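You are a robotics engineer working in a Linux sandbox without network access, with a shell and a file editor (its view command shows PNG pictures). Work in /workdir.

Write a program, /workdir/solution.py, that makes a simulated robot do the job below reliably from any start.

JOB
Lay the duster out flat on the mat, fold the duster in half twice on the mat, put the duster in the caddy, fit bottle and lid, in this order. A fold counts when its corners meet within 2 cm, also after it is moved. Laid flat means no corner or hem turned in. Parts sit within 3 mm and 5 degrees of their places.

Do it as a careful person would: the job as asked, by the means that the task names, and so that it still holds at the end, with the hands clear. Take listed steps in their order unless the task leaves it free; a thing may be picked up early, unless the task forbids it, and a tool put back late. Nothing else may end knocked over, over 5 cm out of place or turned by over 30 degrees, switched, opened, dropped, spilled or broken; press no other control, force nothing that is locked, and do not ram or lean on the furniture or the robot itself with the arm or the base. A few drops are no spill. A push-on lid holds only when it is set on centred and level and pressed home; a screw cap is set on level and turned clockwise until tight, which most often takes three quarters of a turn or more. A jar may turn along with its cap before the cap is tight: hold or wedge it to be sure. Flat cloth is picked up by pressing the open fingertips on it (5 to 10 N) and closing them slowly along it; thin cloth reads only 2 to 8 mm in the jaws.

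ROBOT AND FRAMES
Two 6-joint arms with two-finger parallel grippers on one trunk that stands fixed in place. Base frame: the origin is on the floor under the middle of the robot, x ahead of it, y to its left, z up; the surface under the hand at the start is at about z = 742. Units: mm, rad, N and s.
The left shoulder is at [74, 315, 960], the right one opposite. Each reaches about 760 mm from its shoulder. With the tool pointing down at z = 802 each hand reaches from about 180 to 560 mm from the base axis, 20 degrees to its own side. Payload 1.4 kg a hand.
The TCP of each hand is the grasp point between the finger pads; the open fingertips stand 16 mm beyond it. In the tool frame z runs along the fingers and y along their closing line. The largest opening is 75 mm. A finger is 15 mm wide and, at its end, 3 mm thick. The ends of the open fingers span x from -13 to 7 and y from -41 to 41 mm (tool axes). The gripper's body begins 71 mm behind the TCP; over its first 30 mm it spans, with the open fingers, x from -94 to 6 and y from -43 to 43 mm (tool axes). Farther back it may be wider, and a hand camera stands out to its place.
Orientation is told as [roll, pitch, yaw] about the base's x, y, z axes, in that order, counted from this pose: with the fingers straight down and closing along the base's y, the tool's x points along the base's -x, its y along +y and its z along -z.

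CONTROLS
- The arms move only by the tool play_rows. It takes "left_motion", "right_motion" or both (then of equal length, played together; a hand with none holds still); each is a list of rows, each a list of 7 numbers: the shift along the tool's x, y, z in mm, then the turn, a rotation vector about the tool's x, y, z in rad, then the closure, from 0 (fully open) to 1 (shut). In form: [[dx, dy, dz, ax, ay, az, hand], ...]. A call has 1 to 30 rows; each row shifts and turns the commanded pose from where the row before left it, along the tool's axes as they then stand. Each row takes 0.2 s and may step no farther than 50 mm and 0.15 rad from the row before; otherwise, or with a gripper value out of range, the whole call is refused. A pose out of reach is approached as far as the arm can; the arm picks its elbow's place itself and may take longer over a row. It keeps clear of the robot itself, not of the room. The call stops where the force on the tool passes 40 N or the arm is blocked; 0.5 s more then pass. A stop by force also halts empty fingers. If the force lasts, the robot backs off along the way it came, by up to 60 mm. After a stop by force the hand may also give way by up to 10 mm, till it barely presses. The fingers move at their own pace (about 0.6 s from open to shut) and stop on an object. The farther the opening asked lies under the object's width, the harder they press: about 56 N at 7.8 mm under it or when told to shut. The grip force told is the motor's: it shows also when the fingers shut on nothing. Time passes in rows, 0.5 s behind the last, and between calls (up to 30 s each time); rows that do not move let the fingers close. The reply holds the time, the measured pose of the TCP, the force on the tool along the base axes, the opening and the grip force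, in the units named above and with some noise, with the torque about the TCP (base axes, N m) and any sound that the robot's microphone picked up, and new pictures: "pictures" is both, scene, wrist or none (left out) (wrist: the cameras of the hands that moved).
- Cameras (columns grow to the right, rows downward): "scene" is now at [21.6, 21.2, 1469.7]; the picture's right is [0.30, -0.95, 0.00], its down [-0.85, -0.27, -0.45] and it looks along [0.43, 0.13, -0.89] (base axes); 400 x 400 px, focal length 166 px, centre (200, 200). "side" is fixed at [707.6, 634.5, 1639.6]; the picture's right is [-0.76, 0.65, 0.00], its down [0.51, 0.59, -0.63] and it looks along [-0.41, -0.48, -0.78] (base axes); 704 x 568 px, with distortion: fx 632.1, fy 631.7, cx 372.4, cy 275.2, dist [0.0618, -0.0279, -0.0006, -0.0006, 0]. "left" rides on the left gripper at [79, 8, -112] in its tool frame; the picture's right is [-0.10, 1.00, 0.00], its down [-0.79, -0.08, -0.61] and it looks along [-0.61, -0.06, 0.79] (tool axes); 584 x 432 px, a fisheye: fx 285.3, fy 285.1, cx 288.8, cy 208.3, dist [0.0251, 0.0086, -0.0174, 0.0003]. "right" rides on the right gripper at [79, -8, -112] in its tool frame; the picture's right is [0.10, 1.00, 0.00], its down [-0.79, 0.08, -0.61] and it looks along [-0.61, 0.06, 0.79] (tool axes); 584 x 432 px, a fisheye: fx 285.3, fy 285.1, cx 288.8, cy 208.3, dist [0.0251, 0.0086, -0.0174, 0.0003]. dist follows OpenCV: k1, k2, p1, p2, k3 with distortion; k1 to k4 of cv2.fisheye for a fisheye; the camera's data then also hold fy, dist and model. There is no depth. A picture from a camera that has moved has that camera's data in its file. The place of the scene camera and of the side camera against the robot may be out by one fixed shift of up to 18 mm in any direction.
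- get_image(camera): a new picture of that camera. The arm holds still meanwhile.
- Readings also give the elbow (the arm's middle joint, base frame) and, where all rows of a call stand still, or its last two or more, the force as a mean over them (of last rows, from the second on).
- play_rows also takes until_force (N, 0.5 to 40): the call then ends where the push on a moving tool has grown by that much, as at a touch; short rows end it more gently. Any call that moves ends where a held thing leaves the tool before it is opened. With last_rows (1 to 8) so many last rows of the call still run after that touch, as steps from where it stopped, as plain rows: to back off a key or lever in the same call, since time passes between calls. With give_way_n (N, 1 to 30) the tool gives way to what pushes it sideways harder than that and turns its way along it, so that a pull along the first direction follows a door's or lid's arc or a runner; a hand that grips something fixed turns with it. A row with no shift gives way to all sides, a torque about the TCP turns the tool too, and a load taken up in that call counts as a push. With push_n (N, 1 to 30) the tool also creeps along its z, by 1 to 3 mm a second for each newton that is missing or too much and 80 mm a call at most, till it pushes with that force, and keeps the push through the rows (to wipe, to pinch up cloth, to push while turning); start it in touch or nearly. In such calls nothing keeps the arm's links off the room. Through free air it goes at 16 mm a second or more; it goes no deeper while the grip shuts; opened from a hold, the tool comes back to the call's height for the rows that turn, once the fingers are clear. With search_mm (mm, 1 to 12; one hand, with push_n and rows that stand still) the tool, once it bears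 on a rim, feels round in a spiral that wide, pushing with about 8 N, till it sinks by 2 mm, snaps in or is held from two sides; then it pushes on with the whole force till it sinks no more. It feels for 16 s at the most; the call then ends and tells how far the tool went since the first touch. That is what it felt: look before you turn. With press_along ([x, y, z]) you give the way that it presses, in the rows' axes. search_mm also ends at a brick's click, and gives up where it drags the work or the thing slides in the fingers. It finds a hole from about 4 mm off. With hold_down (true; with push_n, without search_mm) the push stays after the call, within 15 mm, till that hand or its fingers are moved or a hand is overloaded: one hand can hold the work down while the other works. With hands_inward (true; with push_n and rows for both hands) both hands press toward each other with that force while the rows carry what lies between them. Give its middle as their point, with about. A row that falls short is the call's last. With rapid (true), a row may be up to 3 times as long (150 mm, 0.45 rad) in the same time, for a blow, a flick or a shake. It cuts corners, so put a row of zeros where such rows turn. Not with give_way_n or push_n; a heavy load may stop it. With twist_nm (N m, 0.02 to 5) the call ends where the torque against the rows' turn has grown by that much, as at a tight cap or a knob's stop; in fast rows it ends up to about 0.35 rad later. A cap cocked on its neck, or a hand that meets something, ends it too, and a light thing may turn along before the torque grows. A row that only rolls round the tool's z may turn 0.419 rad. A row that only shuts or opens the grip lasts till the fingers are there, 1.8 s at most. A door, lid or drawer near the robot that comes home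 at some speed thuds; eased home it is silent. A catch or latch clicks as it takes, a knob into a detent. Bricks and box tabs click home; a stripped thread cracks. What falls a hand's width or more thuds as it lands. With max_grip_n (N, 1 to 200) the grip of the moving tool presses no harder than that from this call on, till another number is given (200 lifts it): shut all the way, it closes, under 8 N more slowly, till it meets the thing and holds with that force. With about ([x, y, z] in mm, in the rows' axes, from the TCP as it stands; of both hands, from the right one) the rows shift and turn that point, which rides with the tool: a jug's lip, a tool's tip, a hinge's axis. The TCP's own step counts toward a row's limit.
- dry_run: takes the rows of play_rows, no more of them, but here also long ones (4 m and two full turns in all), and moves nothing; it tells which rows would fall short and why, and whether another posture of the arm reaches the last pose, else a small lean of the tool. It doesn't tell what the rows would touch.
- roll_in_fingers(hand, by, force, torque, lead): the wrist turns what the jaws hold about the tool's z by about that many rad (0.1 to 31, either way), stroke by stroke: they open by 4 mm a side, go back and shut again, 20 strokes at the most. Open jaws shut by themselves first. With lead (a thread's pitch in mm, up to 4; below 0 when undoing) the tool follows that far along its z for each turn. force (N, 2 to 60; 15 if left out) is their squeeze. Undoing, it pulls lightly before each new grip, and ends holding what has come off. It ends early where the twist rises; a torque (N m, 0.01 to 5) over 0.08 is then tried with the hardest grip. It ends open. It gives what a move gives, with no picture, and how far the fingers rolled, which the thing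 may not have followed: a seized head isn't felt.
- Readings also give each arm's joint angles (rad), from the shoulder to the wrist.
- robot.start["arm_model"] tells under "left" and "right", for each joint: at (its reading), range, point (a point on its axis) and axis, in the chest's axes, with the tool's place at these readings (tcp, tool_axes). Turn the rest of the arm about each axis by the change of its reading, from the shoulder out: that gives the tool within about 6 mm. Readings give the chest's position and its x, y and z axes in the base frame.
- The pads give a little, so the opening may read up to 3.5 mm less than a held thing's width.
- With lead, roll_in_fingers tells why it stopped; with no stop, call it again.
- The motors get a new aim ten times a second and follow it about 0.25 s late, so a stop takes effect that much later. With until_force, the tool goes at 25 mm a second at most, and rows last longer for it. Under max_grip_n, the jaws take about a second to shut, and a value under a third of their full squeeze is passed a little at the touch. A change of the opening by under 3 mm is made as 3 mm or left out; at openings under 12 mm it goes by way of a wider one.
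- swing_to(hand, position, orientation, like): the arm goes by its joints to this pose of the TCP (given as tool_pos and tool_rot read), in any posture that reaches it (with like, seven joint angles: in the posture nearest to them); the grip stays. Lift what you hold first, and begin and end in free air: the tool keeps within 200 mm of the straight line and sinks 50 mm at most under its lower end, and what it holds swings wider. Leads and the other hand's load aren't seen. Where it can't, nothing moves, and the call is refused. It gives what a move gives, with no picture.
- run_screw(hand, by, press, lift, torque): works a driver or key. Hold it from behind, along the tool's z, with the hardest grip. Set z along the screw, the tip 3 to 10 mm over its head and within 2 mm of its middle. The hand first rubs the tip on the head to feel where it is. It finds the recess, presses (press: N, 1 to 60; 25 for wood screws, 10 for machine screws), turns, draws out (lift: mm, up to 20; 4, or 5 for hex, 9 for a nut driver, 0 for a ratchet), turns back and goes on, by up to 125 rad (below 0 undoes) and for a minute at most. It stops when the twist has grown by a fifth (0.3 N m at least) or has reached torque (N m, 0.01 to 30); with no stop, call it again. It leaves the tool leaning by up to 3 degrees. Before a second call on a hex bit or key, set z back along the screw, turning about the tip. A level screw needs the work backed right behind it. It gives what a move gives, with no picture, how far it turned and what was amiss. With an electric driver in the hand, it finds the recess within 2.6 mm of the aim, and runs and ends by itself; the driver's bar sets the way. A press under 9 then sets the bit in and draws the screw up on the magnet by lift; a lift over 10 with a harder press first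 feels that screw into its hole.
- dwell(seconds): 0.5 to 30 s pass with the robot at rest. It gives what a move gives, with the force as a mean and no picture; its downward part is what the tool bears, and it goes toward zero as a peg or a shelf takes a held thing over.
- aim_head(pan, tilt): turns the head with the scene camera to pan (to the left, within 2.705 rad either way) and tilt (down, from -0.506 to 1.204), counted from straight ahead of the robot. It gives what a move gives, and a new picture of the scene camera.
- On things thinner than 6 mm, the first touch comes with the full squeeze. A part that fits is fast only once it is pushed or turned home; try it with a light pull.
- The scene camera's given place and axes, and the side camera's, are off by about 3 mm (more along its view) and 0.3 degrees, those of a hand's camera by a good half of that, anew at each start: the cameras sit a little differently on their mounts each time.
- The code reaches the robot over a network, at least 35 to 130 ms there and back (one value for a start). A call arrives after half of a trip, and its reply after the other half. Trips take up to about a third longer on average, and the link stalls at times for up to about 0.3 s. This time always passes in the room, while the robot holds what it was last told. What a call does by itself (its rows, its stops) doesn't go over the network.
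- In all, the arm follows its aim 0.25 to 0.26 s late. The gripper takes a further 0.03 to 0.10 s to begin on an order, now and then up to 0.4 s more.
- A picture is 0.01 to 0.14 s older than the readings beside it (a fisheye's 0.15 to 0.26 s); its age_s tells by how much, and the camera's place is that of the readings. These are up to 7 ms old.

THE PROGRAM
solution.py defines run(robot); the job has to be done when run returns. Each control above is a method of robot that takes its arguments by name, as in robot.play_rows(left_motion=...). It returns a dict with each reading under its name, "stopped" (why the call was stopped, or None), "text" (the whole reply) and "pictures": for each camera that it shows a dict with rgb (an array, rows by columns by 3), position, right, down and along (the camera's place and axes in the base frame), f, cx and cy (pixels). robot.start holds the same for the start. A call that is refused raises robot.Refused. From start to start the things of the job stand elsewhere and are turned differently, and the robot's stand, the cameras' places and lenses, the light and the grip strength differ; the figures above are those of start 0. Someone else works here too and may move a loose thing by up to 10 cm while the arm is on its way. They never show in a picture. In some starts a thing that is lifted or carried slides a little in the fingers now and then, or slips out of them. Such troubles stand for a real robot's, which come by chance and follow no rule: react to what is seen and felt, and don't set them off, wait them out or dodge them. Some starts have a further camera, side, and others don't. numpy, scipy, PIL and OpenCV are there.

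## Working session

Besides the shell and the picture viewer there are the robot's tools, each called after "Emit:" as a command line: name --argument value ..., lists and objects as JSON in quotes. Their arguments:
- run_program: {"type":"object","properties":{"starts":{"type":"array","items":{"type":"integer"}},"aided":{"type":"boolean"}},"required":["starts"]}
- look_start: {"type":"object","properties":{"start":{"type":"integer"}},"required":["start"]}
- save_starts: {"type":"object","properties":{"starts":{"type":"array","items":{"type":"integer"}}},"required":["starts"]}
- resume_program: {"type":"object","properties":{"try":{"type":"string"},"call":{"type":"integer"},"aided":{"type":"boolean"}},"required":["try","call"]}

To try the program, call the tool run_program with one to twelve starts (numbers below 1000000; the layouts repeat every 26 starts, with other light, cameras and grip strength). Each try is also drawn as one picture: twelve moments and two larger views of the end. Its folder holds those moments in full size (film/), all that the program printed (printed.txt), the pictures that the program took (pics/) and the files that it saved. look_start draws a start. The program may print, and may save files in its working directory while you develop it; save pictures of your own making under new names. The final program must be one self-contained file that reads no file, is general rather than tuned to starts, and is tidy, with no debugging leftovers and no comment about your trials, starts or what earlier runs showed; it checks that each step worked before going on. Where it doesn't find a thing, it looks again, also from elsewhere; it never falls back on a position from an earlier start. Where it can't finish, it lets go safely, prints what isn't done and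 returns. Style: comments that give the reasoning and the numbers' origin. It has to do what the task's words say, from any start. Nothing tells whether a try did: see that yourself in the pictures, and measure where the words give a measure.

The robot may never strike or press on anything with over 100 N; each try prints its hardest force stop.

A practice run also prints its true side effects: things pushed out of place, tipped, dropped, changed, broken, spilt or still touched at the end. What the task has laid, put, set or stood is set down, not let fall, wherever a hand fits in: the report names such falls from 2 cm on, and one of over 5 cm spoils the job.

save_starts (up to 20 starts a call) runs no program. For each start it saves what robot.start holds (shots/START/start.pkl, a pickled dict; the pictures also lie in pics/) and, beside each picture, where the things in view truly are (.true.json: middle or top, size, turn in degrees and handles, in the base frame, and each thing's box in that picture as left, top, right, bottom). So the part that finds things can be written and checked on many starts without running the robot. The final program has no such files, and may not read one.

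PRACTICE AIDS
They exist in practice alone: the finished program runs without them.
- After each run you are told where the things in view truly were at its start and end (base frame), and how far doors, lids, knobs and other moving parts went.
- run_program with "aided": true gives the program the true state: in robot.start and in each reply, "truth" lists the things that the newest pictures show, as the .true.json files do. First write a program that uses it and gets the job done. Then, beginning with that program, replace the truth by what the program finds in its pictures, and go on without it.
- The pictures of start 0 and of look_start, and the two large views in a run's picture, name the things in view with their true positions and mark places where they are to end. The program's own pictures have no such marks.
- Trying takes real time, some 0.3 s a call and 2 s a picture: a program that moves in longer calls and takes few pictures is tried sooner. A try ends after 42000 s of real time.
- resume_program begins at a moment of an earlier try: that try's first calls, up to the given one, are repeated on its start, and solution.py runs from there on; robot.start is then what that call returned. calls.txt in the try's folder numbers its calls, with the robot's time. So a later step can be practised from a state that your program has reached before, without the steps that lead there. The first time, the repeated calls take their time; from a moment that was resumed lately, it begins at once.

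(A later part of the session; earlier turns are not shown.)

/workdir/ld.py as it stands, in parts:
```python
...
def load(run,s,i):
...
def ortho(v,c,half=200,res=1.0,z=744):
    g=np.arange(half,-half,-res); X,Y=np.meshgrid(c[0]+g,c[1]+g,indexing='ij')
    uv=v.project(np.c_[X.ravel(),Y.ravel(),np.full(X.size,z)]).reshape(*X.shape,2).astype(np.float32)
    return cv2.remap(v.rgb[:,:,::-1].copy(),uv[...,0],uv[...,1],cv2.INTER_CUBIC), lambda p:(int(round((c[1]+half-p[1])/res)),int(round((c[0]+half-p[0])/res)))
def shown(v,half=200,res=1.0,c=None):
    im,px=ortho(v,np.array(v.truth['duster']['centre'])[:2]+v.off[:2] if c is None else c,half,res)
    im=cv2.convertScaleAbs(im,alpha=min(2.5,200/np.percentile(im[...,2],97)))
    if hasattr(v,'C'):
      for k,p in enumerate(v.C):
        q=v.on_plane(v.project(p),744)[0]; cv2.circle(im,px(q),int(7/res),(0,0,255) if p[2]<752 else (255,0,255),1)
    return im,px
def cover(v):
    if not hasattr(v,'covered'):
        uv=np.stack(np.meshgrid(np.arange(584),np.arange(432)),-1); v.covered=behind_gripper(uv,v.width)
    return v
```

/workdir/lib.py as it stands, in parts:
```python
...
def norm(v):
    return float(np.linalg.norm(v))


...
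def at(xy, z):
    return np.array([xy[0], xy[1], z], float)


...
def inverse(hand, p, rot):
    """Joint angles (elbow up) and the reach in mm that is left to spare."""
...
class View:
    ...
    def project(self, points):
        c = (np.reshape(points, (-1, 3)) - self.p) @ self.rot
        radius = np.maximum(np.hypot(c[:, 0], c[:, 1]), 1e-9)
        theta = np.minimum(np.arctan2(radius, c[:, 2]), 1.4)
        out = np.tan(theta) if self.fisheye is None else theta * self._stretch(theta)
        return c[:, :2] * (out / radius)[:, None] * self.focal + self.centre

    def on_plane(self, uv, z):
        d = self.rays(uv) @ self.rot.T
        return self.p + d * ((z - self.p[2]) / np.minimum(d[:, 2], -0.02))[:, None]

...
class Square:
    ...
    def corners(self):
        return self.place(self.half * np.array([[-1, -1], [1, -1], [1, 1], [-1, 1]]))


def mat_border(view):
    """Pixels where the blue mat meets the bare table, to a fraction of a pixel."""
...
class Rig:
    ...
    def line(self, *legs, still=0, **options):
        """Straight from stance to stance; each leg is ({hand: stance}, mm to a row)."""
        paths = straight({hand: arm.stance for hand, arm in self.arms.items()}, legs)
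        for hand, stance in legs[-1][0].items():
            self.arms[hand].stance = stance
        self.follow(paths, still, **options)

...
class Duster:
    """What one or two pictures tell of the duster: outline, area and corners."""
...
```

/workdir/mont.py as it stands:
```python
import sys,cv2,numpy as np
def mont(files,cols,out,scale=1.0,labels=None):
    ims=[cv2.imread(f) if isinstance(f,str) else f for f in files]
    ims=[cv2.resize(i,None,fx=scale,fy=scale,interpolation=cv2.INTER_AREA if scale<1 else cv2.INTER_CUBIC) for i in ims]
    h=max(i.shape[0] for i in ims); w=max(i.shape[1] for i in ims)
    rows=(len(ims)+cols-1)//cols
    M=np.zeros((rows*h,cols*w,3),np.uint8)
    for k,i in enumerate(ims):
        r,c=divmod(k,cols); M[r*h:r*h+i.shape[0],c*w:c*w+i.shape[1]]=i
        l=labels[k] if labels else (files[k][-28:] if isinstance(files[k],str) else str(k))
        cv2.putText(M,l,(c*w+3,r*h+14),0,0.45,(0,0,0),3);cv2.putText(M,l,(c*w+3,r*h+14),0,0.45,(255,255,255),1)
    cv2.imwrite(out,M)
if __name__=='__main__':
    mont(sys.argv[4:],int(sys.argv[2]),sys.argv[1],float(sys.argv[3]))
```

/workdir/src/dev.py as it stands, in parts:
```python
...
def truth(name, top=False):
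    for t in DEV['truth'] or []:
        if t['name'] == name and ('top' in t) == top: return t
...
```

View /workdir/v/a.png

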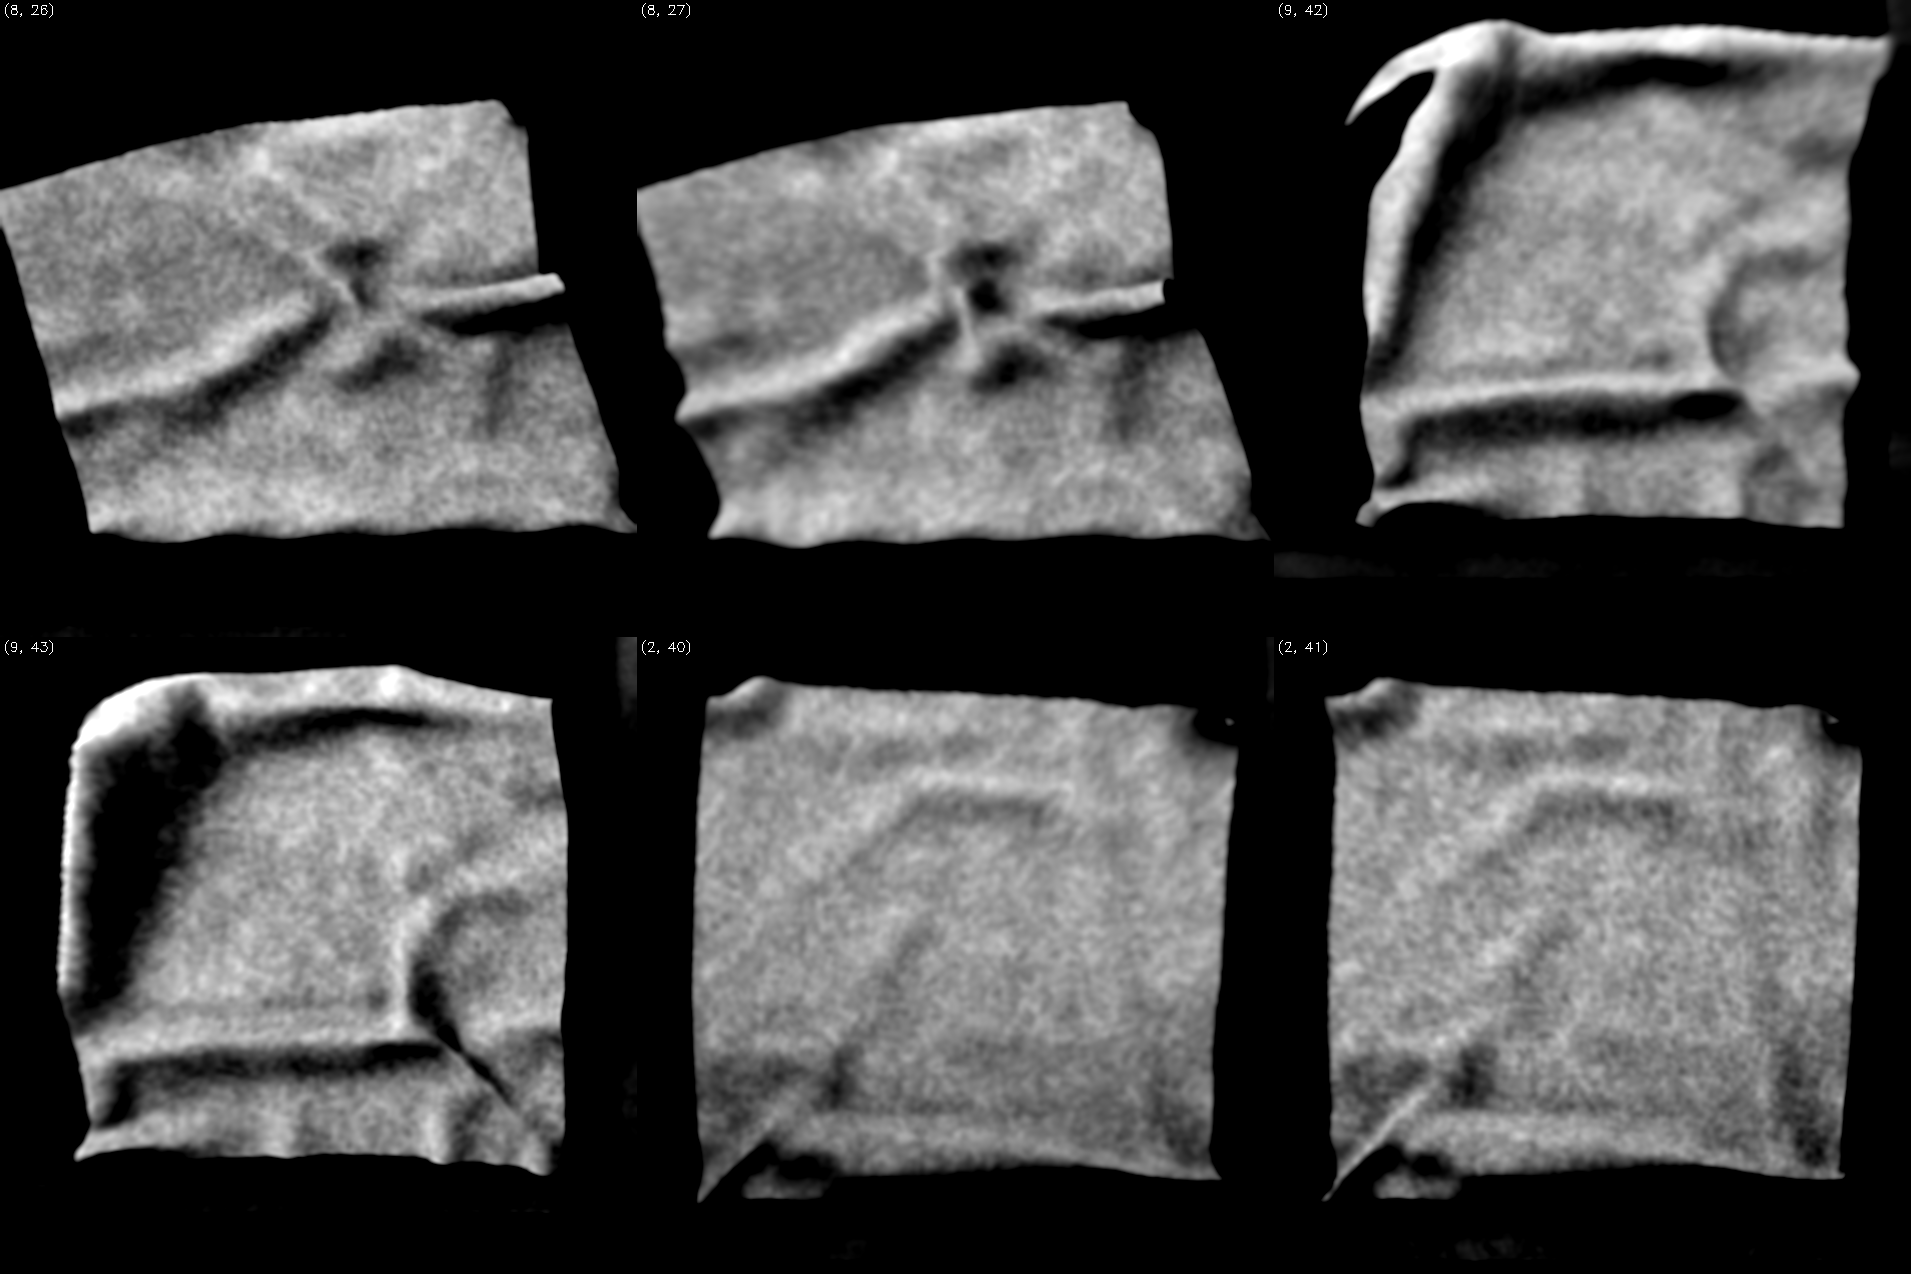

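```bash
cd /workdir; cat > t14.py <<'E'
from ld import *
L=[('009',9,44,0),('009',2,42,0),('009',2,49,0),('009',2,50,0),('009',9,39,0),('009',9,40,0)]
ims=[]
for r,s,i,_ in L:
    v=load(r,s,i); c=v.C[np.argmin(np.linalg.norm(v.C[:,:2]-v.tool[0][:2],axis=1))]
    im,px=ortho(v,c[:2]+(v.C.mean(0)-c)[:2]*.15,75,0.25,750); im=cv2.convertScaleAbs(im,alpha=1.25)
    cv2.circle(im,px(v.on_plane(v.project(c),750)[0]),5,(0,0,255),1); cv2.line(im,(10,580),(90,580),(255,255,255),2)
    ims.append(im)
mont(ims,3,'v/a.png',1.0,[str(l) for l in L])
for s,i in ((2,40),(9,37),(9,42)):
    C=load('009',s,i).C; print([round(norm(C[k]-C[(k+1)%4])) for k in range(4)],norm(C[0]-C[2]),norm(C[1]-C[3]))
import re
D=[]
for f in glob.glob('runs/00[89]_start*/dev.txt'):
    for l in open(f):
        m=re.search(r'(\[\[.*\]\])',l)
        if m: C=np.array(eval(m[1])); D.append([norm(C[k]-C[(k+1)%4]) for k in range(4)]+[norm(C[0]-C[2]),norm(C[1]-C[3])])
D=np.unique(np.round(D),axis=0); print(np.sort(D[:,:4].ravel())[::-1][:120].astype(int)); print(np.sort(D[:,4])[::-1][:30],np.sort(D[:,5])[::-1][:30])
E
python3 t14.py
```

```text
[287, 215, 269, 273] 373.2425484855659 362.2775179334208
[201, 252, 256, 270] 320.22492095400696 370.6440340812192
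[217, 268, 246, 270] 353.91100576274823 355.37304343464206
[297 296 295 293 291 291 291 291 291 290 290 290 290 290 290 290 290 290
 290 290 290 289 289 289 289 288 288 287 287 287 287 286 286 286 286 286
 286 286 286 285 285 285 285 284 284 284 284 283 283 283 282 282 282 282
 282 282 282 282 282 281 281 280 280 280 280 280 280 280 280 280 280 279
 279 279 279 279 279 278 278 278 278 278 277 277 277 277 277 277 277 276
 276 276 275 275 275 275 275 275 275 274 273 273 273 273 273 272 272 272
 272 271 271 271 271 271 270 270 270 270 270 270]
[460. 453. 431. 425. 419. 417. 417. 412. 410. 409. 406. 405. 405. 403.
 403. 402. 401. 399. 399. 396. 394. 392. 391. 388. 388. 387. 386. 385.
 384. 383.] [396. 388. 376. 375. 375. 374. 373. 371. 367. 366. 364. 364. 363. 362.
 362. 361. 360. 358. 357. 357. 357. 356. 355. 351. 351. 349. 349. 348.
 348. 344.]
```

View /workdir/v/a.png

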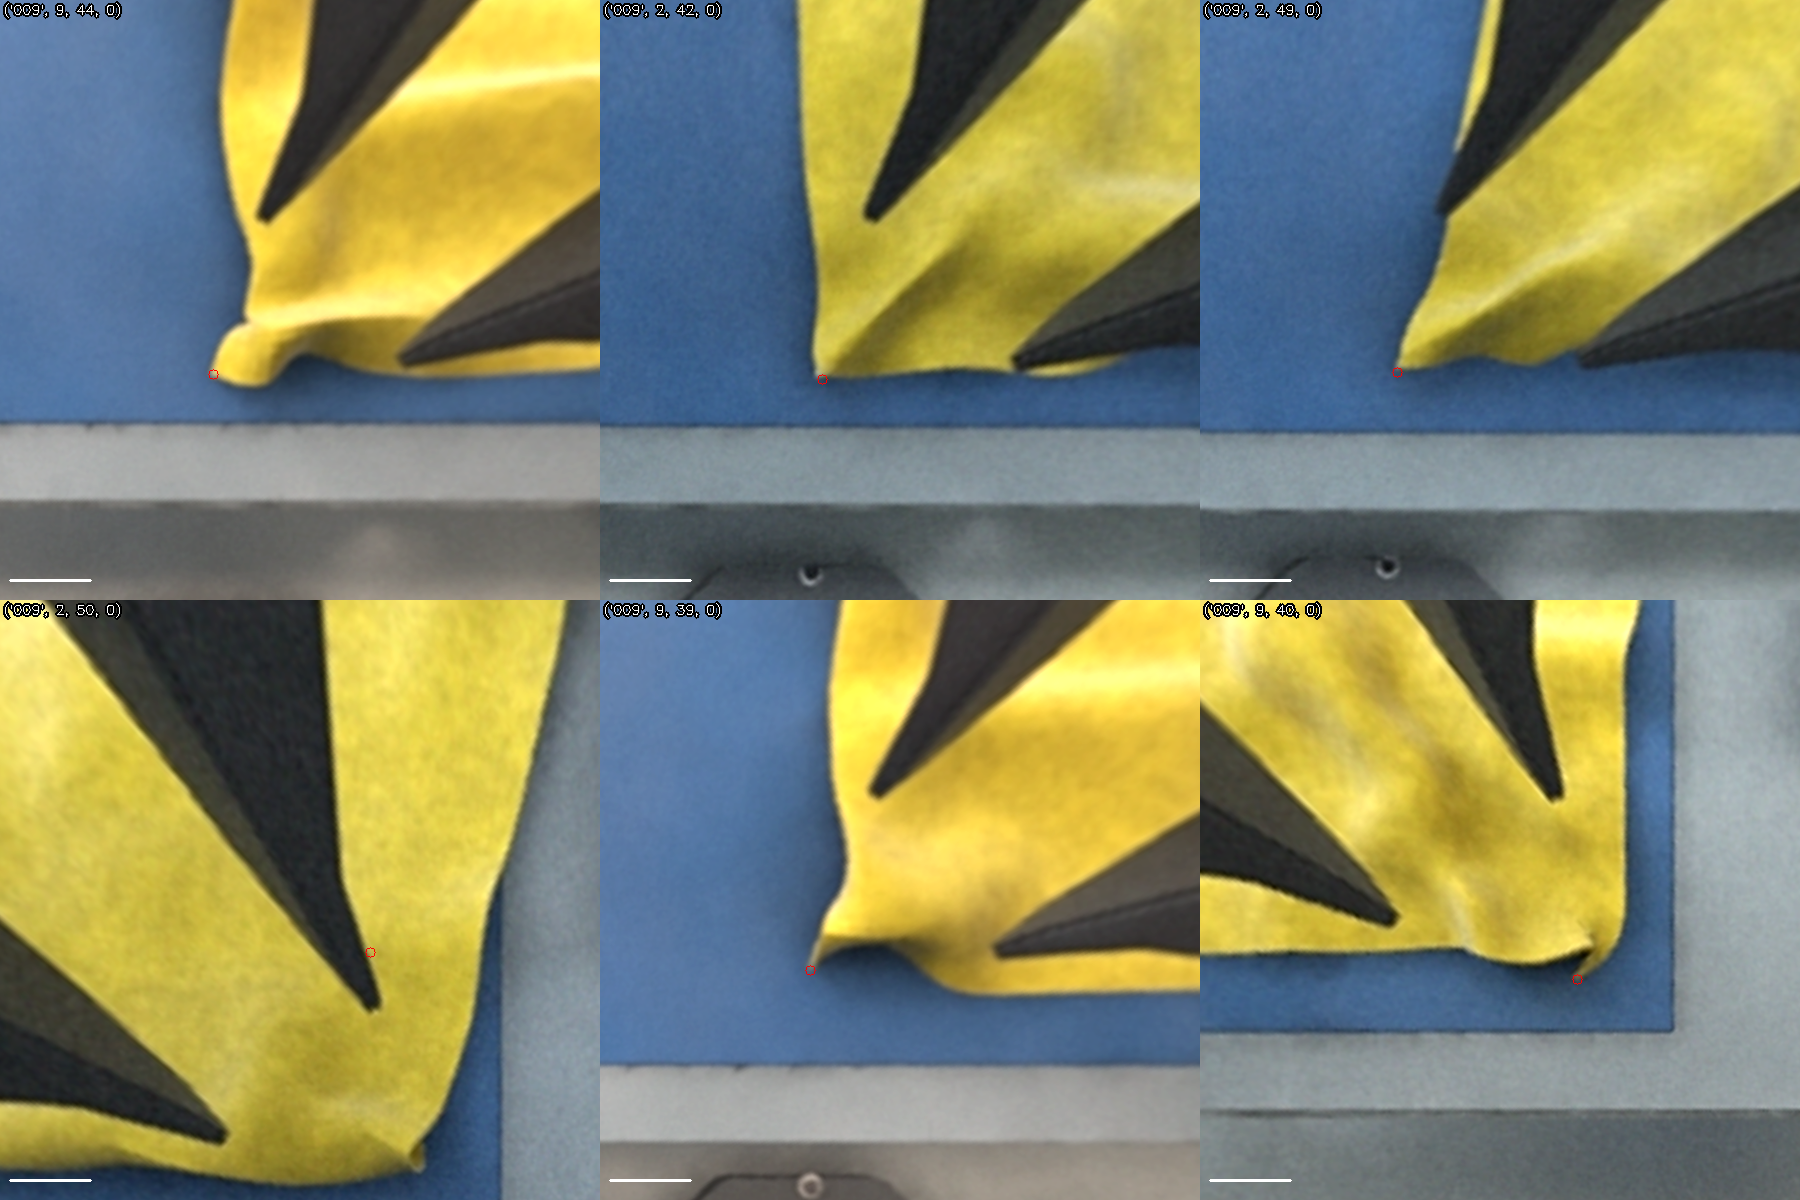

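```bash
cd /workdir; tail -12 runs/008_start4/dev.txt | cut -c1-200; cat > t14.py <<'E'
from ld import *
ims=[]
for r,s,ids in (('008',4,(22,23)),('009',2,(40,41)),('009',0,(32,33))):
    vs=[cover(load(r,s,i)) for i in ids]; d=Duster(vs,vs[0].mat); C=vs[0].C
    print(d.spread,vs[0].truth['duster']['lies_open'],[round(norm(C[k]-C[(k+1)%4])) for k in range(4)],round(norm(C[0]-C[2])),round(norm(C[1]-C[3])),cv2.minAreaRect(d.border.astype(np.float32))[1],C[:,2])
    for v in vs: ims.append(shown(v,230,0.75)[0])
mont(ims[0::2]+ims[1::2],3,'v/a.png',1.0)
E
python3 t14.py; python3 - <<'E'
import json
print(json.dumps(json.load(open('/workdir/shots/0/pics/000_scene.true.json')))[:2500])
E
```

```text
[59 106s] press err [0.  1.6 4.6] [ 1.6 -1.6  9.2]
[62 110s] view 18 pinch left 207 [-0.1 -1.3 -2.1 -0.2 -0.1 -0.1] [[317, 124, 749], [339, 31, 759], [342, -179, 810], [402, -54, 768]] 0.35
[62 110s] width 1.90
[64 117s] view 19 side   [[209, 116, 783], [236, -138, 795], [217, -127, 1074], [250, 103, 1059]] 0.10
[64 117s] edge 232.84 255.71 [-0.5  3.1 -3.9]
[66 118s] view 20 side   [[217, 114, 784], [242, -144, 798], [216, -129, 1076], [251, 103, 1060]] 0.08
[66 118s] edge 235.17 259.59 [2.  9.8 3.7]
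[68 123s] view 21 side   [[259, 106, 752], [295, -178, 743], [521, -116, 772], [543, 104, 750]] 0.89
[73 134s] view 22 look_at right 315 [ 0.6  0.3 -0.1 -0.  -0.1  0. ] [[259, 106, 752], [295, -178, 743], [560, -162, 764], [549, 115, 743]] 0.93
[75 138s] view 23 look_at right 309 [ 0.3 -0.2  0.4 -0.1 -0.1 -0.1] [[259, 106, 752], [295, -178, 743], [560, -162, 764], [549, 115, 743]] 0.93
[76 138s] view 24 side   [[259, 106, 752], [295, -178, 743], [560, -162, 764], [549, 115, 743]] 0.93
[77 143s] STATE a
0.8955111111111111 0.93 [286, 266, 278, 290] 403 388 (296.2671203613281, 290.9368896484375) [752. 743. 764. 743.]
0.8565 0.89 [287, 215, 269, 273] 373 362 (289.90557861328125, 289.52069091796875) [756. 743. 765. 743.]
0.4374 0.48 [282, 276, 284, 286] 425 10 (186.00436401367188, 409.6081237792969) [746. 753. 742. 752.]
{"time_s": 0.0, "things": [{"name": "duster", "centre": [467.0, 121.0, 766.0], "corners": [[543.0, 183.0, 746.0], [515.0, 227.0, 743.0], [412.0, 44.0, 755.0], [478.0, 26.0, 743.0]], "top_z": 810.0, "own_corners": [[461.0, 108.0, 743.0], [478.0, 26.0, 743.0], [466.0, 182.0, 780.0], [530.0, 202.0, 743.0]], "lies_open": 0.2, "box": [192, 168, 221, 195]}, {"name": "mat", "top": [380.0, 100.0, 742.0], "size": [410.0, 410.0], "yaw": -90.0}, {"name": "caddy", "top": [340.0, -245.0, 744.0], "size": [188.0, 188.0], "yaw": -90.0}, {"name": "polish bottle", "centre": [534.0, 366.0, 792.0], "size": [32.0, 32.0, 104.0], "yaw": 109.0, "tilt": 0, "foot_top_z": [740.0, 844.0], "box": [164, 148, 172, 165]}, {"name": "caddy lid", "centre": [282.0, 457.0, 760.0], "size": [198.0, 198.0, 40.0], "yaw": -96.0, "tilt": 0, "foot_top_z": [740.0, 780.0], "box": [103, 174, 160, 218]}, {"name": "caddy", "centre": [364.0, -245.0, 767.0], "size": [196.0, 244.0, 55.0], "yaw": -90.0, "tilt":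 0, "foot_top_z": [740.0, 795.0], "box": [254, 196, 308, 254]}]}
```

View /workdir/v/a.png

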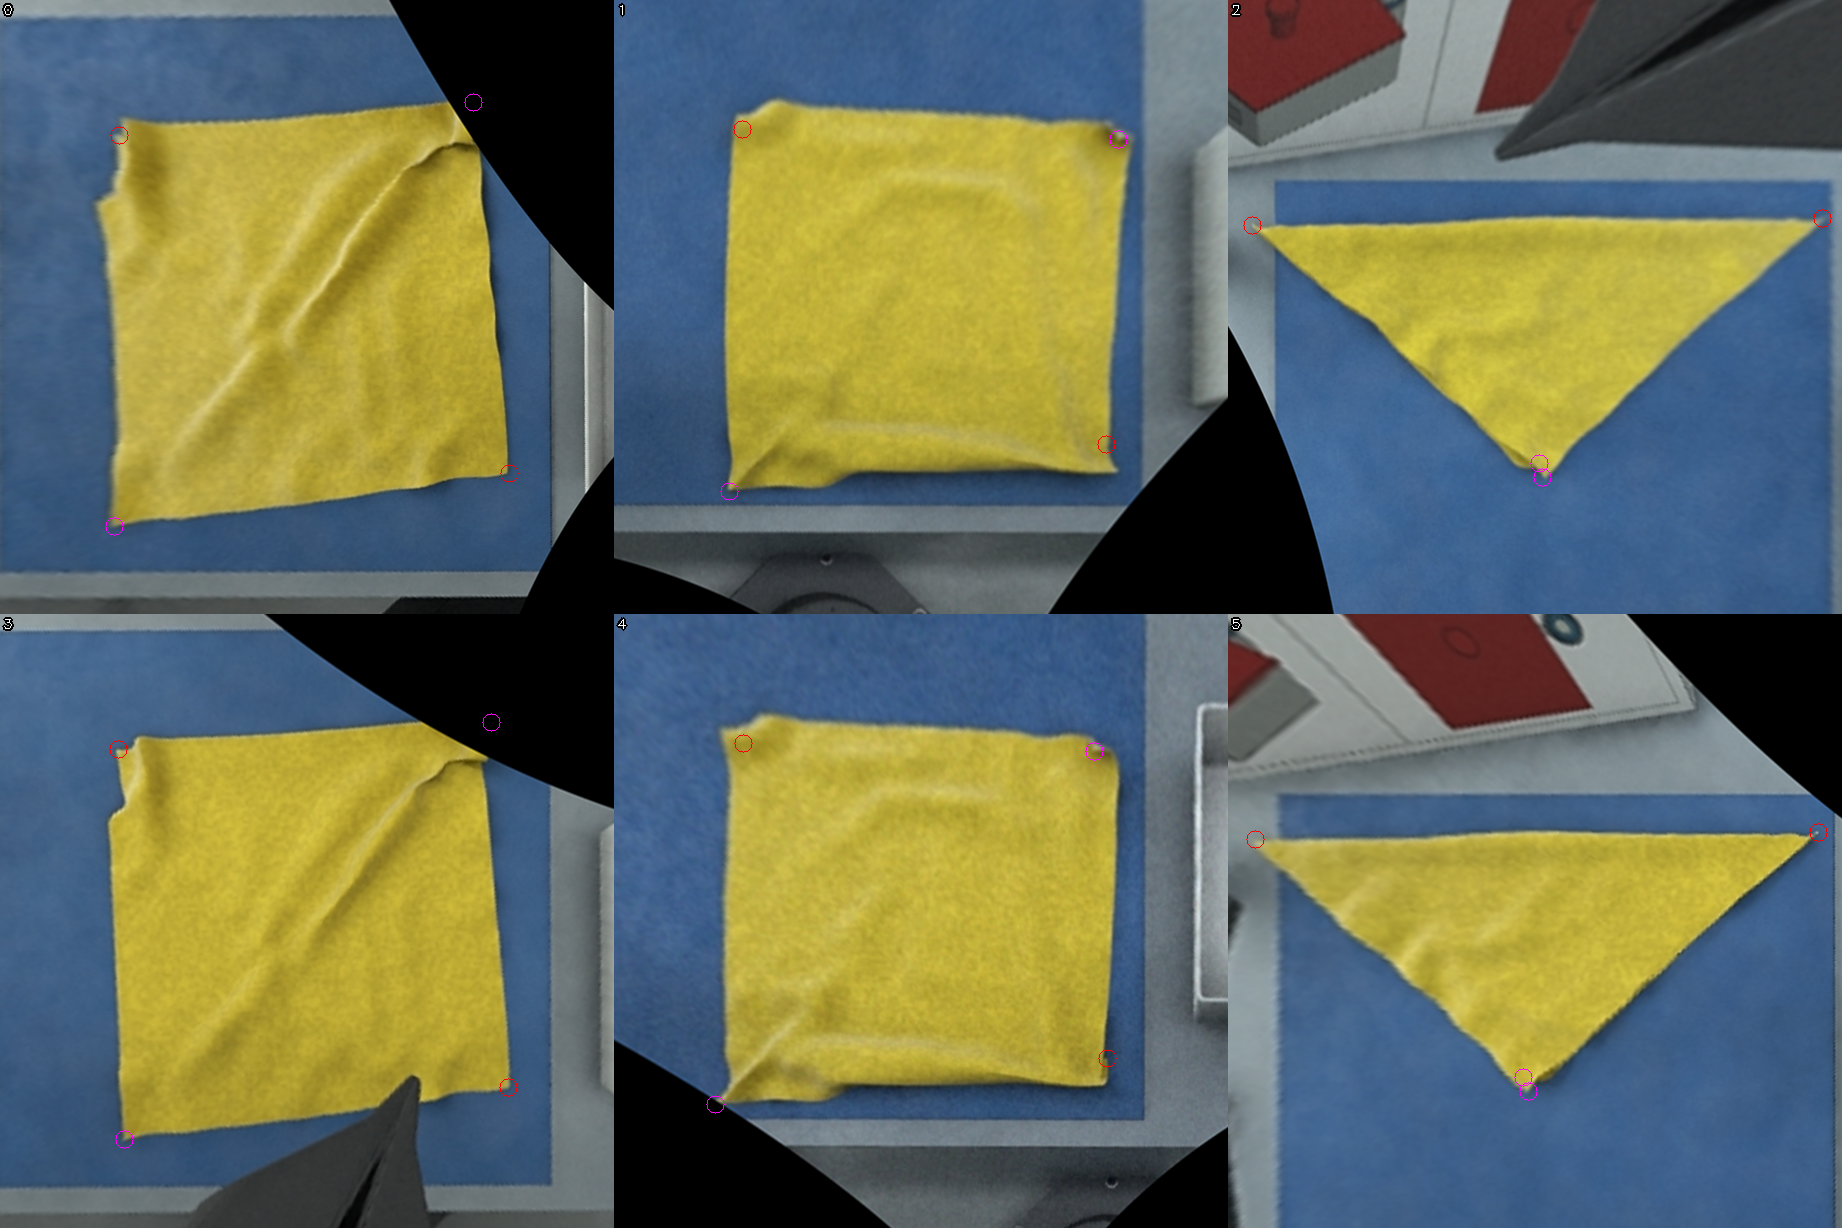

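```bash
cd /workdir; ls runs/009_start7; sed -n '116,127p' runs/009_start7/calls.txt | cut -c1-260; echo; sed -n '84,92p;116,122p' runs/009_start5/calls.txt | cut -c1-260; echo; sed -n '194,199p' runs/009_start6/calls.txt | cut -c1-260; grep -A3 -B3 -E '^\[(124|123|120) ' runs/009_start7/dev.txt | cut -c1-200
```

```text
calls.txt
dev.txt
film
film.png
pics
printed.txt
solution.py
views
116 239.3 s get_image
117 239.5 s get_image
118 244.2 s play_rows
119 244.2 s get_image
120 244.4 s get_image
121 246.1 s play_rows
122 247.9 s play_rows
123 250.3 s play_rows
124 252.4 s play_rows
125 253.8 s play_rows
126 255.4 s play_rows
127 258.4 s play_rows

84 178.0 s play_rows
85 182.7 s play_rows
86 182.8 s get_image
87 182.9 s get_image
88 191.1 s play_rows
89 192.8 s play_rows
90 193.5 s play_rows
91 194.3 s play_rows
92 197.0 s play_rows
116 233.5 s play_rows
117 233.6 s get_image
118 233.7 s get_image
119 237.8 s play_rows
120 239.2 s play_rows
121 240.6 s play_rows
122 241.8 s play_rows

194 396.7 s play_rows
195 398.4 s play_rows
196 405.0 s play_rows
197 406.6 s play_rows
198 407.4 s play_rows
199 411.3 s play_rows
[117 239s] grips left [531.4  14.  743.6] q 1.00 own 0 3.60 yaw-out 0 pitch 0.25
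[117 239s] grips right [258.9 -64.7 749.1] q 0.81 own 1 3.79 yaw-out -180 pitch -0.00
[119 244s] view 39 pinch left 227 [ 3.9  6.6 -1.6  0.4  0.   0.7] [[551, 1, 743], [272, -79, 751], [216, 194, 743], [426, 49, 745]] 0.67
[120 244s] view 40 pinch right 399 [-0.2 -1.7  0.   0.1  0.1 -0.2] [[551, 1, 743], [272, -79, 751], [216, 194, 743], [426, 49, 745]] 0.67
[124 252s] STOPPED stopped in row 8 (left hand): the force on the tool passed its limit at 46 N (the readings are from after the stop); the commanded pose is now the measured one | 
[124 252s] FAILED stopped in row 8 (left hand): the force on the tool passed its limit at 46 N (the readings are from after the stop); the commanded pose is now the measured one
[129 265s] view 41 look_at left 240 [-0.   0.2 -0.1  0.1  0.   0.1] [[548, 6, 743], [270, -78, 749], [216, 194, 743], [426, 50, 749]] 0.66
[130 265s] view 42 look_at right 358 [ 0.9 -0.5 -0.1 -0.  -0.1 -0. ] [[548, 6, 743], [270, -78, 749], [216, 194, 743], [426, 50, 749]] 0.66
[130 265s] ROUND 6 spread 0.61 true 0.66 top 779.00 unseen 0 [1.0, 0.61, 0.49, 0.02, 0.01] False
```

```bash
cd /workdir; grep -E '^\[(8[0-9]|9[0-5]) ' runs/009_start5/dev.txt | cut -c1-190; echo; grep -E '^\[(17[89]|18[0-9]|19[0-9]) ' runs/009_start6/dev.txt | cut -c1-190; ls runs/009_start5/film runs/009_start6/film; grep -n -B4 -A6 blocked runs/008_start5/dev.txt runs/008_start6/dev.txt | cut -c1-200
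```

```text
[81 174s] held ['left'] [1.7, 0.0]
[86 183s] view 26 look_at left 242 [-0.3  0.5  0.3 -0.  -0.   0. ] [[532, 37, 743], [428, 134, 743], [295, 347, 758], [418, 149, 743]] 0.40
[87 183s] view 27 look_at right 295 [-0.5 -0.9 -0.   0.1 -0.2  0.3] [[532, 37, 743], [428, 134, 743], [295, 347, 758], [418, 149, 743]] 0.40
[88 191s] STOPPED stopped in row 25 (right hand): the arm was blocked; the commanded pose is now the measured one | 
[88 191s] FAILED stopped in row 25 (right hand): the arm was blocked; the commanded pose is now the measured one
[93 197s] view 28 look_at left 204 [ 1.7  1.9  1.1  0.1 -0.5  0.1] [[532, 37, 743], [428, 134, 743], [295, 347, 758], [418, 149, 743]] 0.40
[94 197s] view 29 look_at right 274 [ 3.6 -5.4  0.3  0.1 -0.  -0.5] [[532, 37, 743], [428, 134, 743], [295, 347, 758], [418, 149, 743]] 0.40
[94 197s] ROUND 3 spread 0.37 true 0.40 top 766.00 unseen 0 [0.56, 0.29, 0.25, 0.24, 0.09, 0.02] False
[95 199s] grips left [366.6  63.5 753.2] q 0.56 own 1 74.33 yaw-out 0 pitch -0.00

[178 367s] view 43 look_at left 279 [ 0.3  0.8 -0.7  0.  -0.1 -0. ] [[301, -160, 779], [419, 38, 751], [520, 146, 746], [385, 54, 763]] 0.37
[178 367s] second left [514.1  45.9 744. ] q 0.21 own 1 94.49 yaw-out 0 pitch 0.10
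[180 371s] view 44 pinch left 0 [0. 0. 0. 0. 0. 0.] [[301, -160, 779], [419, 38, 751], [520, 146, 746], [384, 54, 763]] 0.37
[180 371s] held ['right'] [29.9, 2.1]
[185 381s] view 45 look_at left 0 [0. 0. 0. 0. 0. 0.] [[296, -162, 743], [419, 38, 751], [520, 145, 745], [385, 54, 763]] 0.38
[186 381s] view 46 look_at right 311 [-0.1  1.6 -0.6 -0.   0.1  0.1] [[296, -162, 743], [419, 38, 751], [520, 145, 745], [385, 54, 763]] 0.38
[186 381s] ROUND 6 spread 0.06 true 0.38 top 788.00 unseen 0 [0.08, 0.04, 0.03] False
[187 387s] grips left [518.4 156.  744. ] q 0.08 own 2 2.74 yaw-out 0 pitch -0.00
[189 390s] view 47 pinch left 262 [-2.1  0.3  0.6 -0.   0.  -0.1] [[296, -162, 743], [419, 38, 751], [520, 145, 745], [385, 54, 763]] 0.38
[195 398s] held ['left'] [1.8, 0.0]
[196 405s] STOPPED stopped in row 27 (left hand): the arm was blocked; the commanded pose is now the measured one | 
[196 405s] FAILED stopped in row 27 (left hand): the arm was blocked; the commanded pose is now the measured one
[199 411s] FAILED the duster does not lie flat
runs/009_start5/film:
00_0s.png
01_18s.png
02_27s.png
03_48s.png
04_63s.png
05_85s.png
06_108s.png
07_134s.png
08_165s.png
09_206s.png
10_244s.png
11_281s.png

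runs/009_start6/film:
00_0s.png
01_20s.png
02_34s.png
03_63s.png
04_84s.png
05_110s.png
06_132s.png
07_170s.png
08_220s.png
09_276s.png
10_333s.png
11_417s.png
runs/008_start6/dev.txt-34-[63 123s] edge 256.36 230.00 [ 4.  -0.6  3.6]
runs/008_start6/dev.txt-35-[65 125s] view 20 side   [[271, -126, 1065], [386, 30, 888], [292, 148, 1062], [330, 52, 888]] 0.25
runs/008_start6/dev.txt-36-[65 125s] edge 257.86 230.30 [ 3.9 -3.7  4. ]
runs/008_start6/dev.txt-37-[67 130s] view 21 side   [[572, -122, 764], [542, 38, 743], [616, 144, 780], [477, 74, 751]] 0.39
runs/008_start6/dev.txt:38:[71 141s] STOPPED stopped in row 16 (left hand): the arm was blocked; the commanded pose is now the measured one
runs/008_start6/dev.txt-39-[73 141s] view 22 look_at left 0 [0. 0. 0. 0. 0. 0.] [[605, -166, 767], [542, 38, 743], [659, 150, 774], [477, 74, 750]] 0.44
runs/008_start6/dev.txt-40-[75 146s] view 23 look_at left 276 [-0.6  0.2 -0.7  0.   0.1  0.1] [[605, -166, 767], [542, 38, 743], [659, 150, 774], [477, 74, 750]] 0.44
runs/008_start6/dev.txt-41-[76 146s] view 24 side   [[605, -166, 767], [542, 38, 743], [659, 150, 774], [477, 74, 750]] 0.44
runs/008_start6/dev.txt-42-[77 150s] STATE a
```

```bash
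cd /workdir; cat > t14.py <<'E'
from ld import *
np.set_printoptions(precision=2,suppress=True,linewidth=160)
L=[('009',6,i) for i in (43,44,45,46,47)]+[('009',5,i) for i in (26,27,28,29)]+[('008',6,22)]
ims=[]
for r,s,i in L:
    v=load(r,s,i); ims.append(v.rgb[:,:,::-1].copy()); print(r,s,i,v.hand,v.support,v.tool[0],*inverse(v.hand,*v.tool),len(mat_border(v)))
mont(ims,5,'v/a.png',0.65,[str(l) for l in L])
E
python3 t14.py; ls runs/009_start6/pics | head; python3 -c "
import pickle;d=pickle.load(open('/workdir/shots/0/start.pkl','rb'));print(d['arm_model']['left']);print(d.keys())"
```

```text
009 6 43 left 279 [ 473.27  129.92 1065.31] [0.19 0.2  1.47 0.93 1.27 1.58] 94.00739961393566 420
009 6 44 left 0 [487.02  57.87 827.23] [0.51 1.07 0.8  1.15 1.58 0.13] 19.80338353228325 256
009 6 45 left 0 [ 351.88  147.42 1077.46] [ 0.01 -0.21  2.04  0.71  0.74  1.23] 194.5999246677152 444
009 6 46 right 311 [ 468.   -111.52 1052.31] [ 0.48  0.01  1.8   0.55  1.43 -1.61] 148.51158923348856 335
009 6 47 left 262 [485.35 149.65 834.73] [0.28 0.96 1.01 1.18 1.56 0.62] 37.273209948341616 264
009 5 26 left 242 [ 362.98  258.08 1079.84] [ 0.27 -0.34  1.85  0.99  1.56 -1.15] 158.55300586976597 369
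009 5 27 right 295 [ 490.84    2.89 1071.12] [ 0.66  0.64  0.73  1.25  1.47 -1.53] 15.124233225166847 295
009 5 28 left 204 [ 403.19  172.1  1117.11] [ 0.11 -0.05  1.52  1.13  1.29  1.5 ] 102.60134369940562 403
009 5 29 right 274 [ 466.5    18.08 1055.82] [ 0.74  0.66  0.72  1.27  1.55 -1.32] 14.609259155094719 274
008 6 22 left 0 [321.86 105.21 989.03] [ 0.3  -0.32  2.36  0.41  1.13  1.38] 264.6668442366757 360
000_left.json
000_left.png
000_right.json
000_right.png
000_scene.json
000_scene.png
000_side.json
000_side.png
002_scene.json
002_scene.png
{'at': [-0.82048, 0.07016, 0.0, 1.78512, 1.28613, 1.57743, -0.8128], 'range': [[-2.58309, 3.01942], [-1.53589, 2.05949], [0.0, 0.0], [0.03491, 3.05433], [-1.53589, 1.53589], [0.03491, 3.10669], [-2.05949, 2.05949]], 'point': [[60.0, 300.0, -40.9], [73.7, 314.6, 0.0], [73.7, 314.6, 0.0], [86.3, 328.2, 263.3], [258.1, 512.5, 252.2], [285.0, 541.4, 178.2], [257.9, 512.7, 142.9]], 'axis': [[0.0, 0.0, -1.0], [-0.7315, 0.6819, 0.0], [0.0, 0.0, 0.0], [-0.7315, 0.6819, 0.0], [-0.7315, 0.6819, 0.0], [0.6819, 0.7315, 0.0002], [0.0047, -0.0046, 1.0]], 'slides': [False, False, False, False, False, False, False], 'tcp': [213.3, 512.9, 12.1], 'tool_axes': [[-1.0, -0.0076, 0.0047], [-0.0076, 1.0, 0.0046], [-0.0047, 0.0046, -1.0]]}
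dict_keys(['stopped', 'text', 't', 'left_tool_pos', 'left_tool_rot', 'left_force', 'left_torque', 'left_width', 'left_finger_force', 'left_joint angles', 'left_elbow', 'right_tool_pos', 'right_tool_rot', 'right_force', 'right_torque', 'right_width', 'right_finger_force', 'right_joint angles', 'right_elbow', 'chest position', 'chest axes', 'head pan, tilt', 'pictures', 'arm_model'])
```

View /workdir/v/a.png

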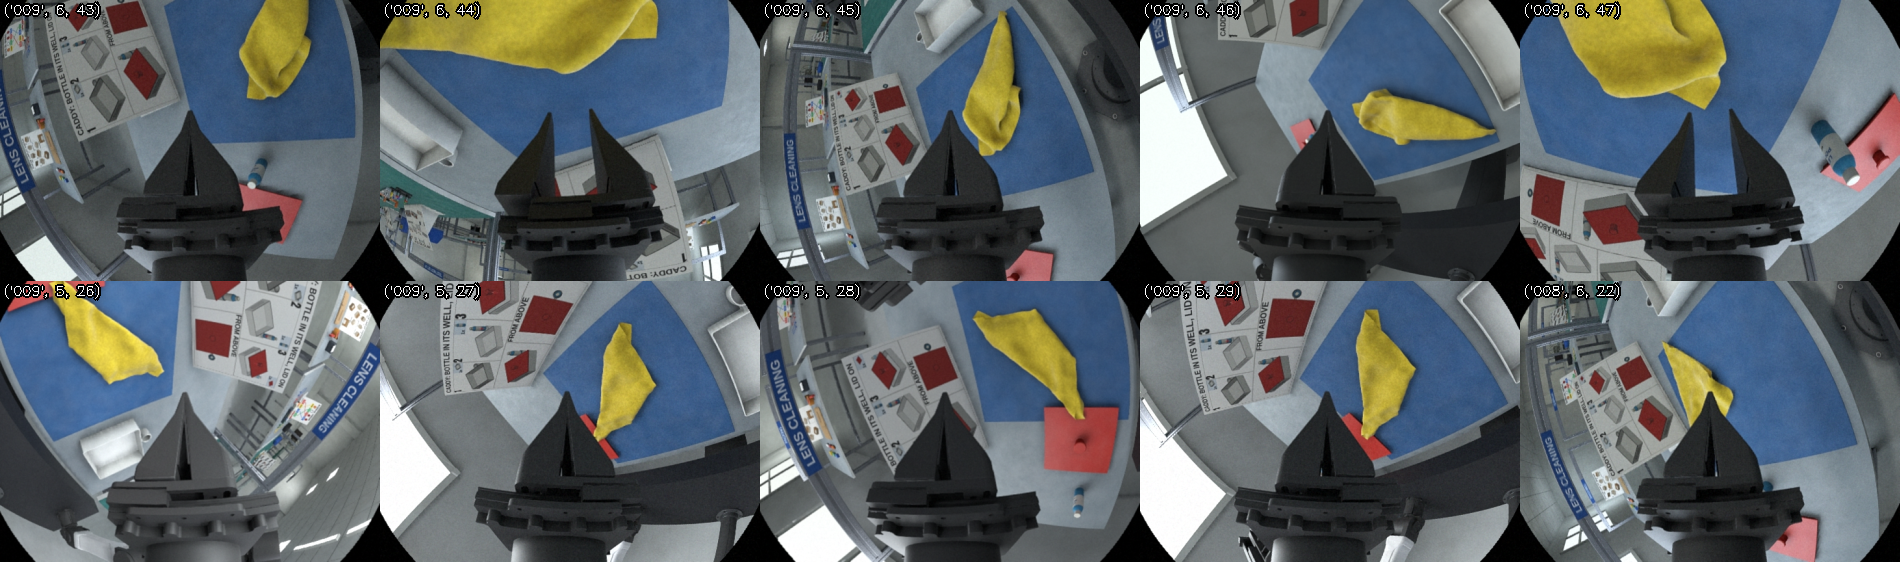

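```bash
cd /workdir; cat > t14.py <<'E'
from ld import *
import json
np.set_printoptions(precision=2,suppress=True,linewidth=160)
L=[('009',6,i) for i in (43,44,45,47)]+[('008',6,22),('008',6,23)]
ims=[]
for r,s,i in L:
    v=load(r,s,i); im=v.rgb[:,:,::-1].copy(); c=v.mat.corners()
    for k in range(4):
        for p in v.project([at(x,742) for x in np.linspace(c[k],c[(k+1)%4],60)]): cv2.circle(im,tuple(p.astype(int)),1,(0,0,255),-1)
    for p in mat_border(v): cv2.circle(im,tuple(p.astype(int)),0,(0,255,0),-1)
    ims.append(im)
mont(ims,3,'v/a.png',1.0,[str(l) for l in L])
for f in sorted(glob.glob('runs/009_start6/pics/*_left.json'))[-7:]: print(f,json.load(open(f)))
E
python3 t14.py; grep -h ' view ' runs/009_start*/dev.txt | grep -E '(left|right) 0 ' | cut -c1-60 | wc -l; grep -c . /dev/null; grep -H ' view ' runs/009_start*/dev.txt | grep -E '(left|right) 0 ' | cut -c1-70
```

```text
runs/009_start6/pics/195_left.json {'position': [450.0, 208.1, 1115.4], 'right': [0.5889, -0.4808, 0.6497], 'down': [-0.807, -0.3945, 0.4395], 'along': [0.0451, -0.7831, -0.6202], 'f': 285.3, 'cx': 288.8, 'cy': 208.3, 'fy': 285.1, 'dist': [0.0251, 0.0086, -0.0174, 0.0003], 'model': 'fisheye', 'age_s': 0.188}
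runs/009_start6/pics/198_left.json {'position': [402.3, 267.3, 947.7], 'right': [0.912, 0.4055, -0.0623], 'down': [0.3652, -0.7331, 0.5737], 'along': [0.1869, -0.5459, -0.8167], 'f': 285.3, 'cx': 288.8, 'cy': 208.3, 'fy': 285.1, 'dist': [0.0251, 0.0086, -0.0174, 0.0003], 'model': 'fisheye', 'age_s': 0.183}
runs/009_start6/pics/212_left.json {'position': [404.7, 95.3, 1168.2], 'right': [-0.8506, 0.232, -0.4719], 'down': [0.0736, 0.9412, 0.3298], 'along': [0.5207, 0.2458, -0.8177], 'f': 285.3, 'cx': 288.8, 'cy': 208.3, 'fy': 285.1, 'dist': [0.0251, 0.0086, -0.0174, 0.0003], 'model': 'fisheye', 'age_s': 0.184}
runs/009_start6/pics/214_left.json {'position': [413.1, 96.9, 935.4], 'right': [0.4491, 0.8934, -0.003], 'down': [0.679, -0.3392, 0.6511], 'along': [0.5807, -0.2945, -0.759], 'f': 285.3, 'cx': 288.8, 'cy': 208.3, 'fy': 285.1, 'dist': [0.0251, 0.0086, -0.0174, 0.0003], 'model': 'fisheye', 'age_s': 0.178}
runs/009_start6/pics/220_left.json {'position': [266.8, 174.7, 1164.8], 'right': [-0.6278, 0.2773, -0.7273], 'down': [0.3524, 0.9344, 0.052], 'along': [0.6941, -0.2237, -0.6843], 'f': 285.3, 'cx': 288.8, 'cy': 208.3, 'fy': 285.1, 'dist': [0.0251, 0.0086, -0.0174, 0.0003], 'model': 'fisheye', 'age_s': 0.188}
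runs/009_start6/pics/224_left.json {'position': [417.3, 126.7, 952.4], 'right': [-0.2428, 0.9698, 0.0232], 'down': [0.8096, 0.1894, 0.5556], 'along': [0.5344, 0.1537, -0.8312], 'f': 285.3, 'cx': 288.8, 'cy': 208.3, 'fy': 285.1, 'dist': [0.0251, 0.0086, -0.0174, 0.0003], 'model': 'fisheye', 'age_s': 0.178}
runs/009_start6/pics/237_left.json {'position': [279.0, 68.2, 1184.5], 'right': [-0.5559, 0.3793, -0.7397], 'down': [0.3724, 0.9092, 0.1863], 'along': [0.7431, -0.1719, -0.6466], 'f': 285.3, 'cx': 288.8, 'cy': 208.3, 'fy': 285.1, 'dist': [0.0251, 0.0086, -0.0174, 0.0003], 'model': 'fisheye', 'age_s': 0.169}
16
0
runs/009_start0/dev.txt:[88 177s] view 27 pinch left 0 [0. 0. 0. 0. 0.
runs/009_start0/dev.txt:[137 280s] view 36 pinch right 0 [0. 0. 0. 0. 
runs/009_start10/dev.txt:[114 227s] view 30 look_at left 0 [0. 0. 0. 0
runs/009_start3/dev.txt:[21 42s] view 10 look_at left 0 [0. 0. 0. 0. 0
runs/009_start5/dev.txt:[19 45s] view 9 look_at left 0 [0. 0. 0. 0. 0.
runs/009_start5/dev.txt:[21 48s] view 10 look_at left 0 [0. 0. 0. 0. 0
runs/009_start5/dev.txt:[124 244s] view 37 look_at left 0 [0. 0. 0. 0.
runs/009_start5/dev.txt:[130 250s] view 41 look_at left 0 [0. 0. 0. 0.
runs/009_start5/dev.txt:[148 281s] view 48 look_at left 0 [0. 0. 0. 0.
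runs/009_start5/dev.txt:[149 281s] view 49 look_at right 0 [0. 0. 0. 0
runs/009_start6/dev.txt:[19 40s] view 9 look_at left 0 [0. 0. 0. 0. 0.
runs/009_start6/dev.txt:[122 249s] view 32 pinch left 0 [0. 0. 0. 0. 0
runs/009_start6/dev.txt:[150 311s] view 36 look_at left 0 [0. 0. 0. 0.
runs/009_start6/dev.txt:[165 338s] view 41 pinch left 0 [0. 0. 0. 0. 0
runs/009_start6/dev.txt:[180 371s] view 44 pinch left 0 [0. 0. 0. 0. 0
runs/009_start6/dev.txt:[185 381s] view 45 look_at left 0 [0. 0. 0. 0.
```

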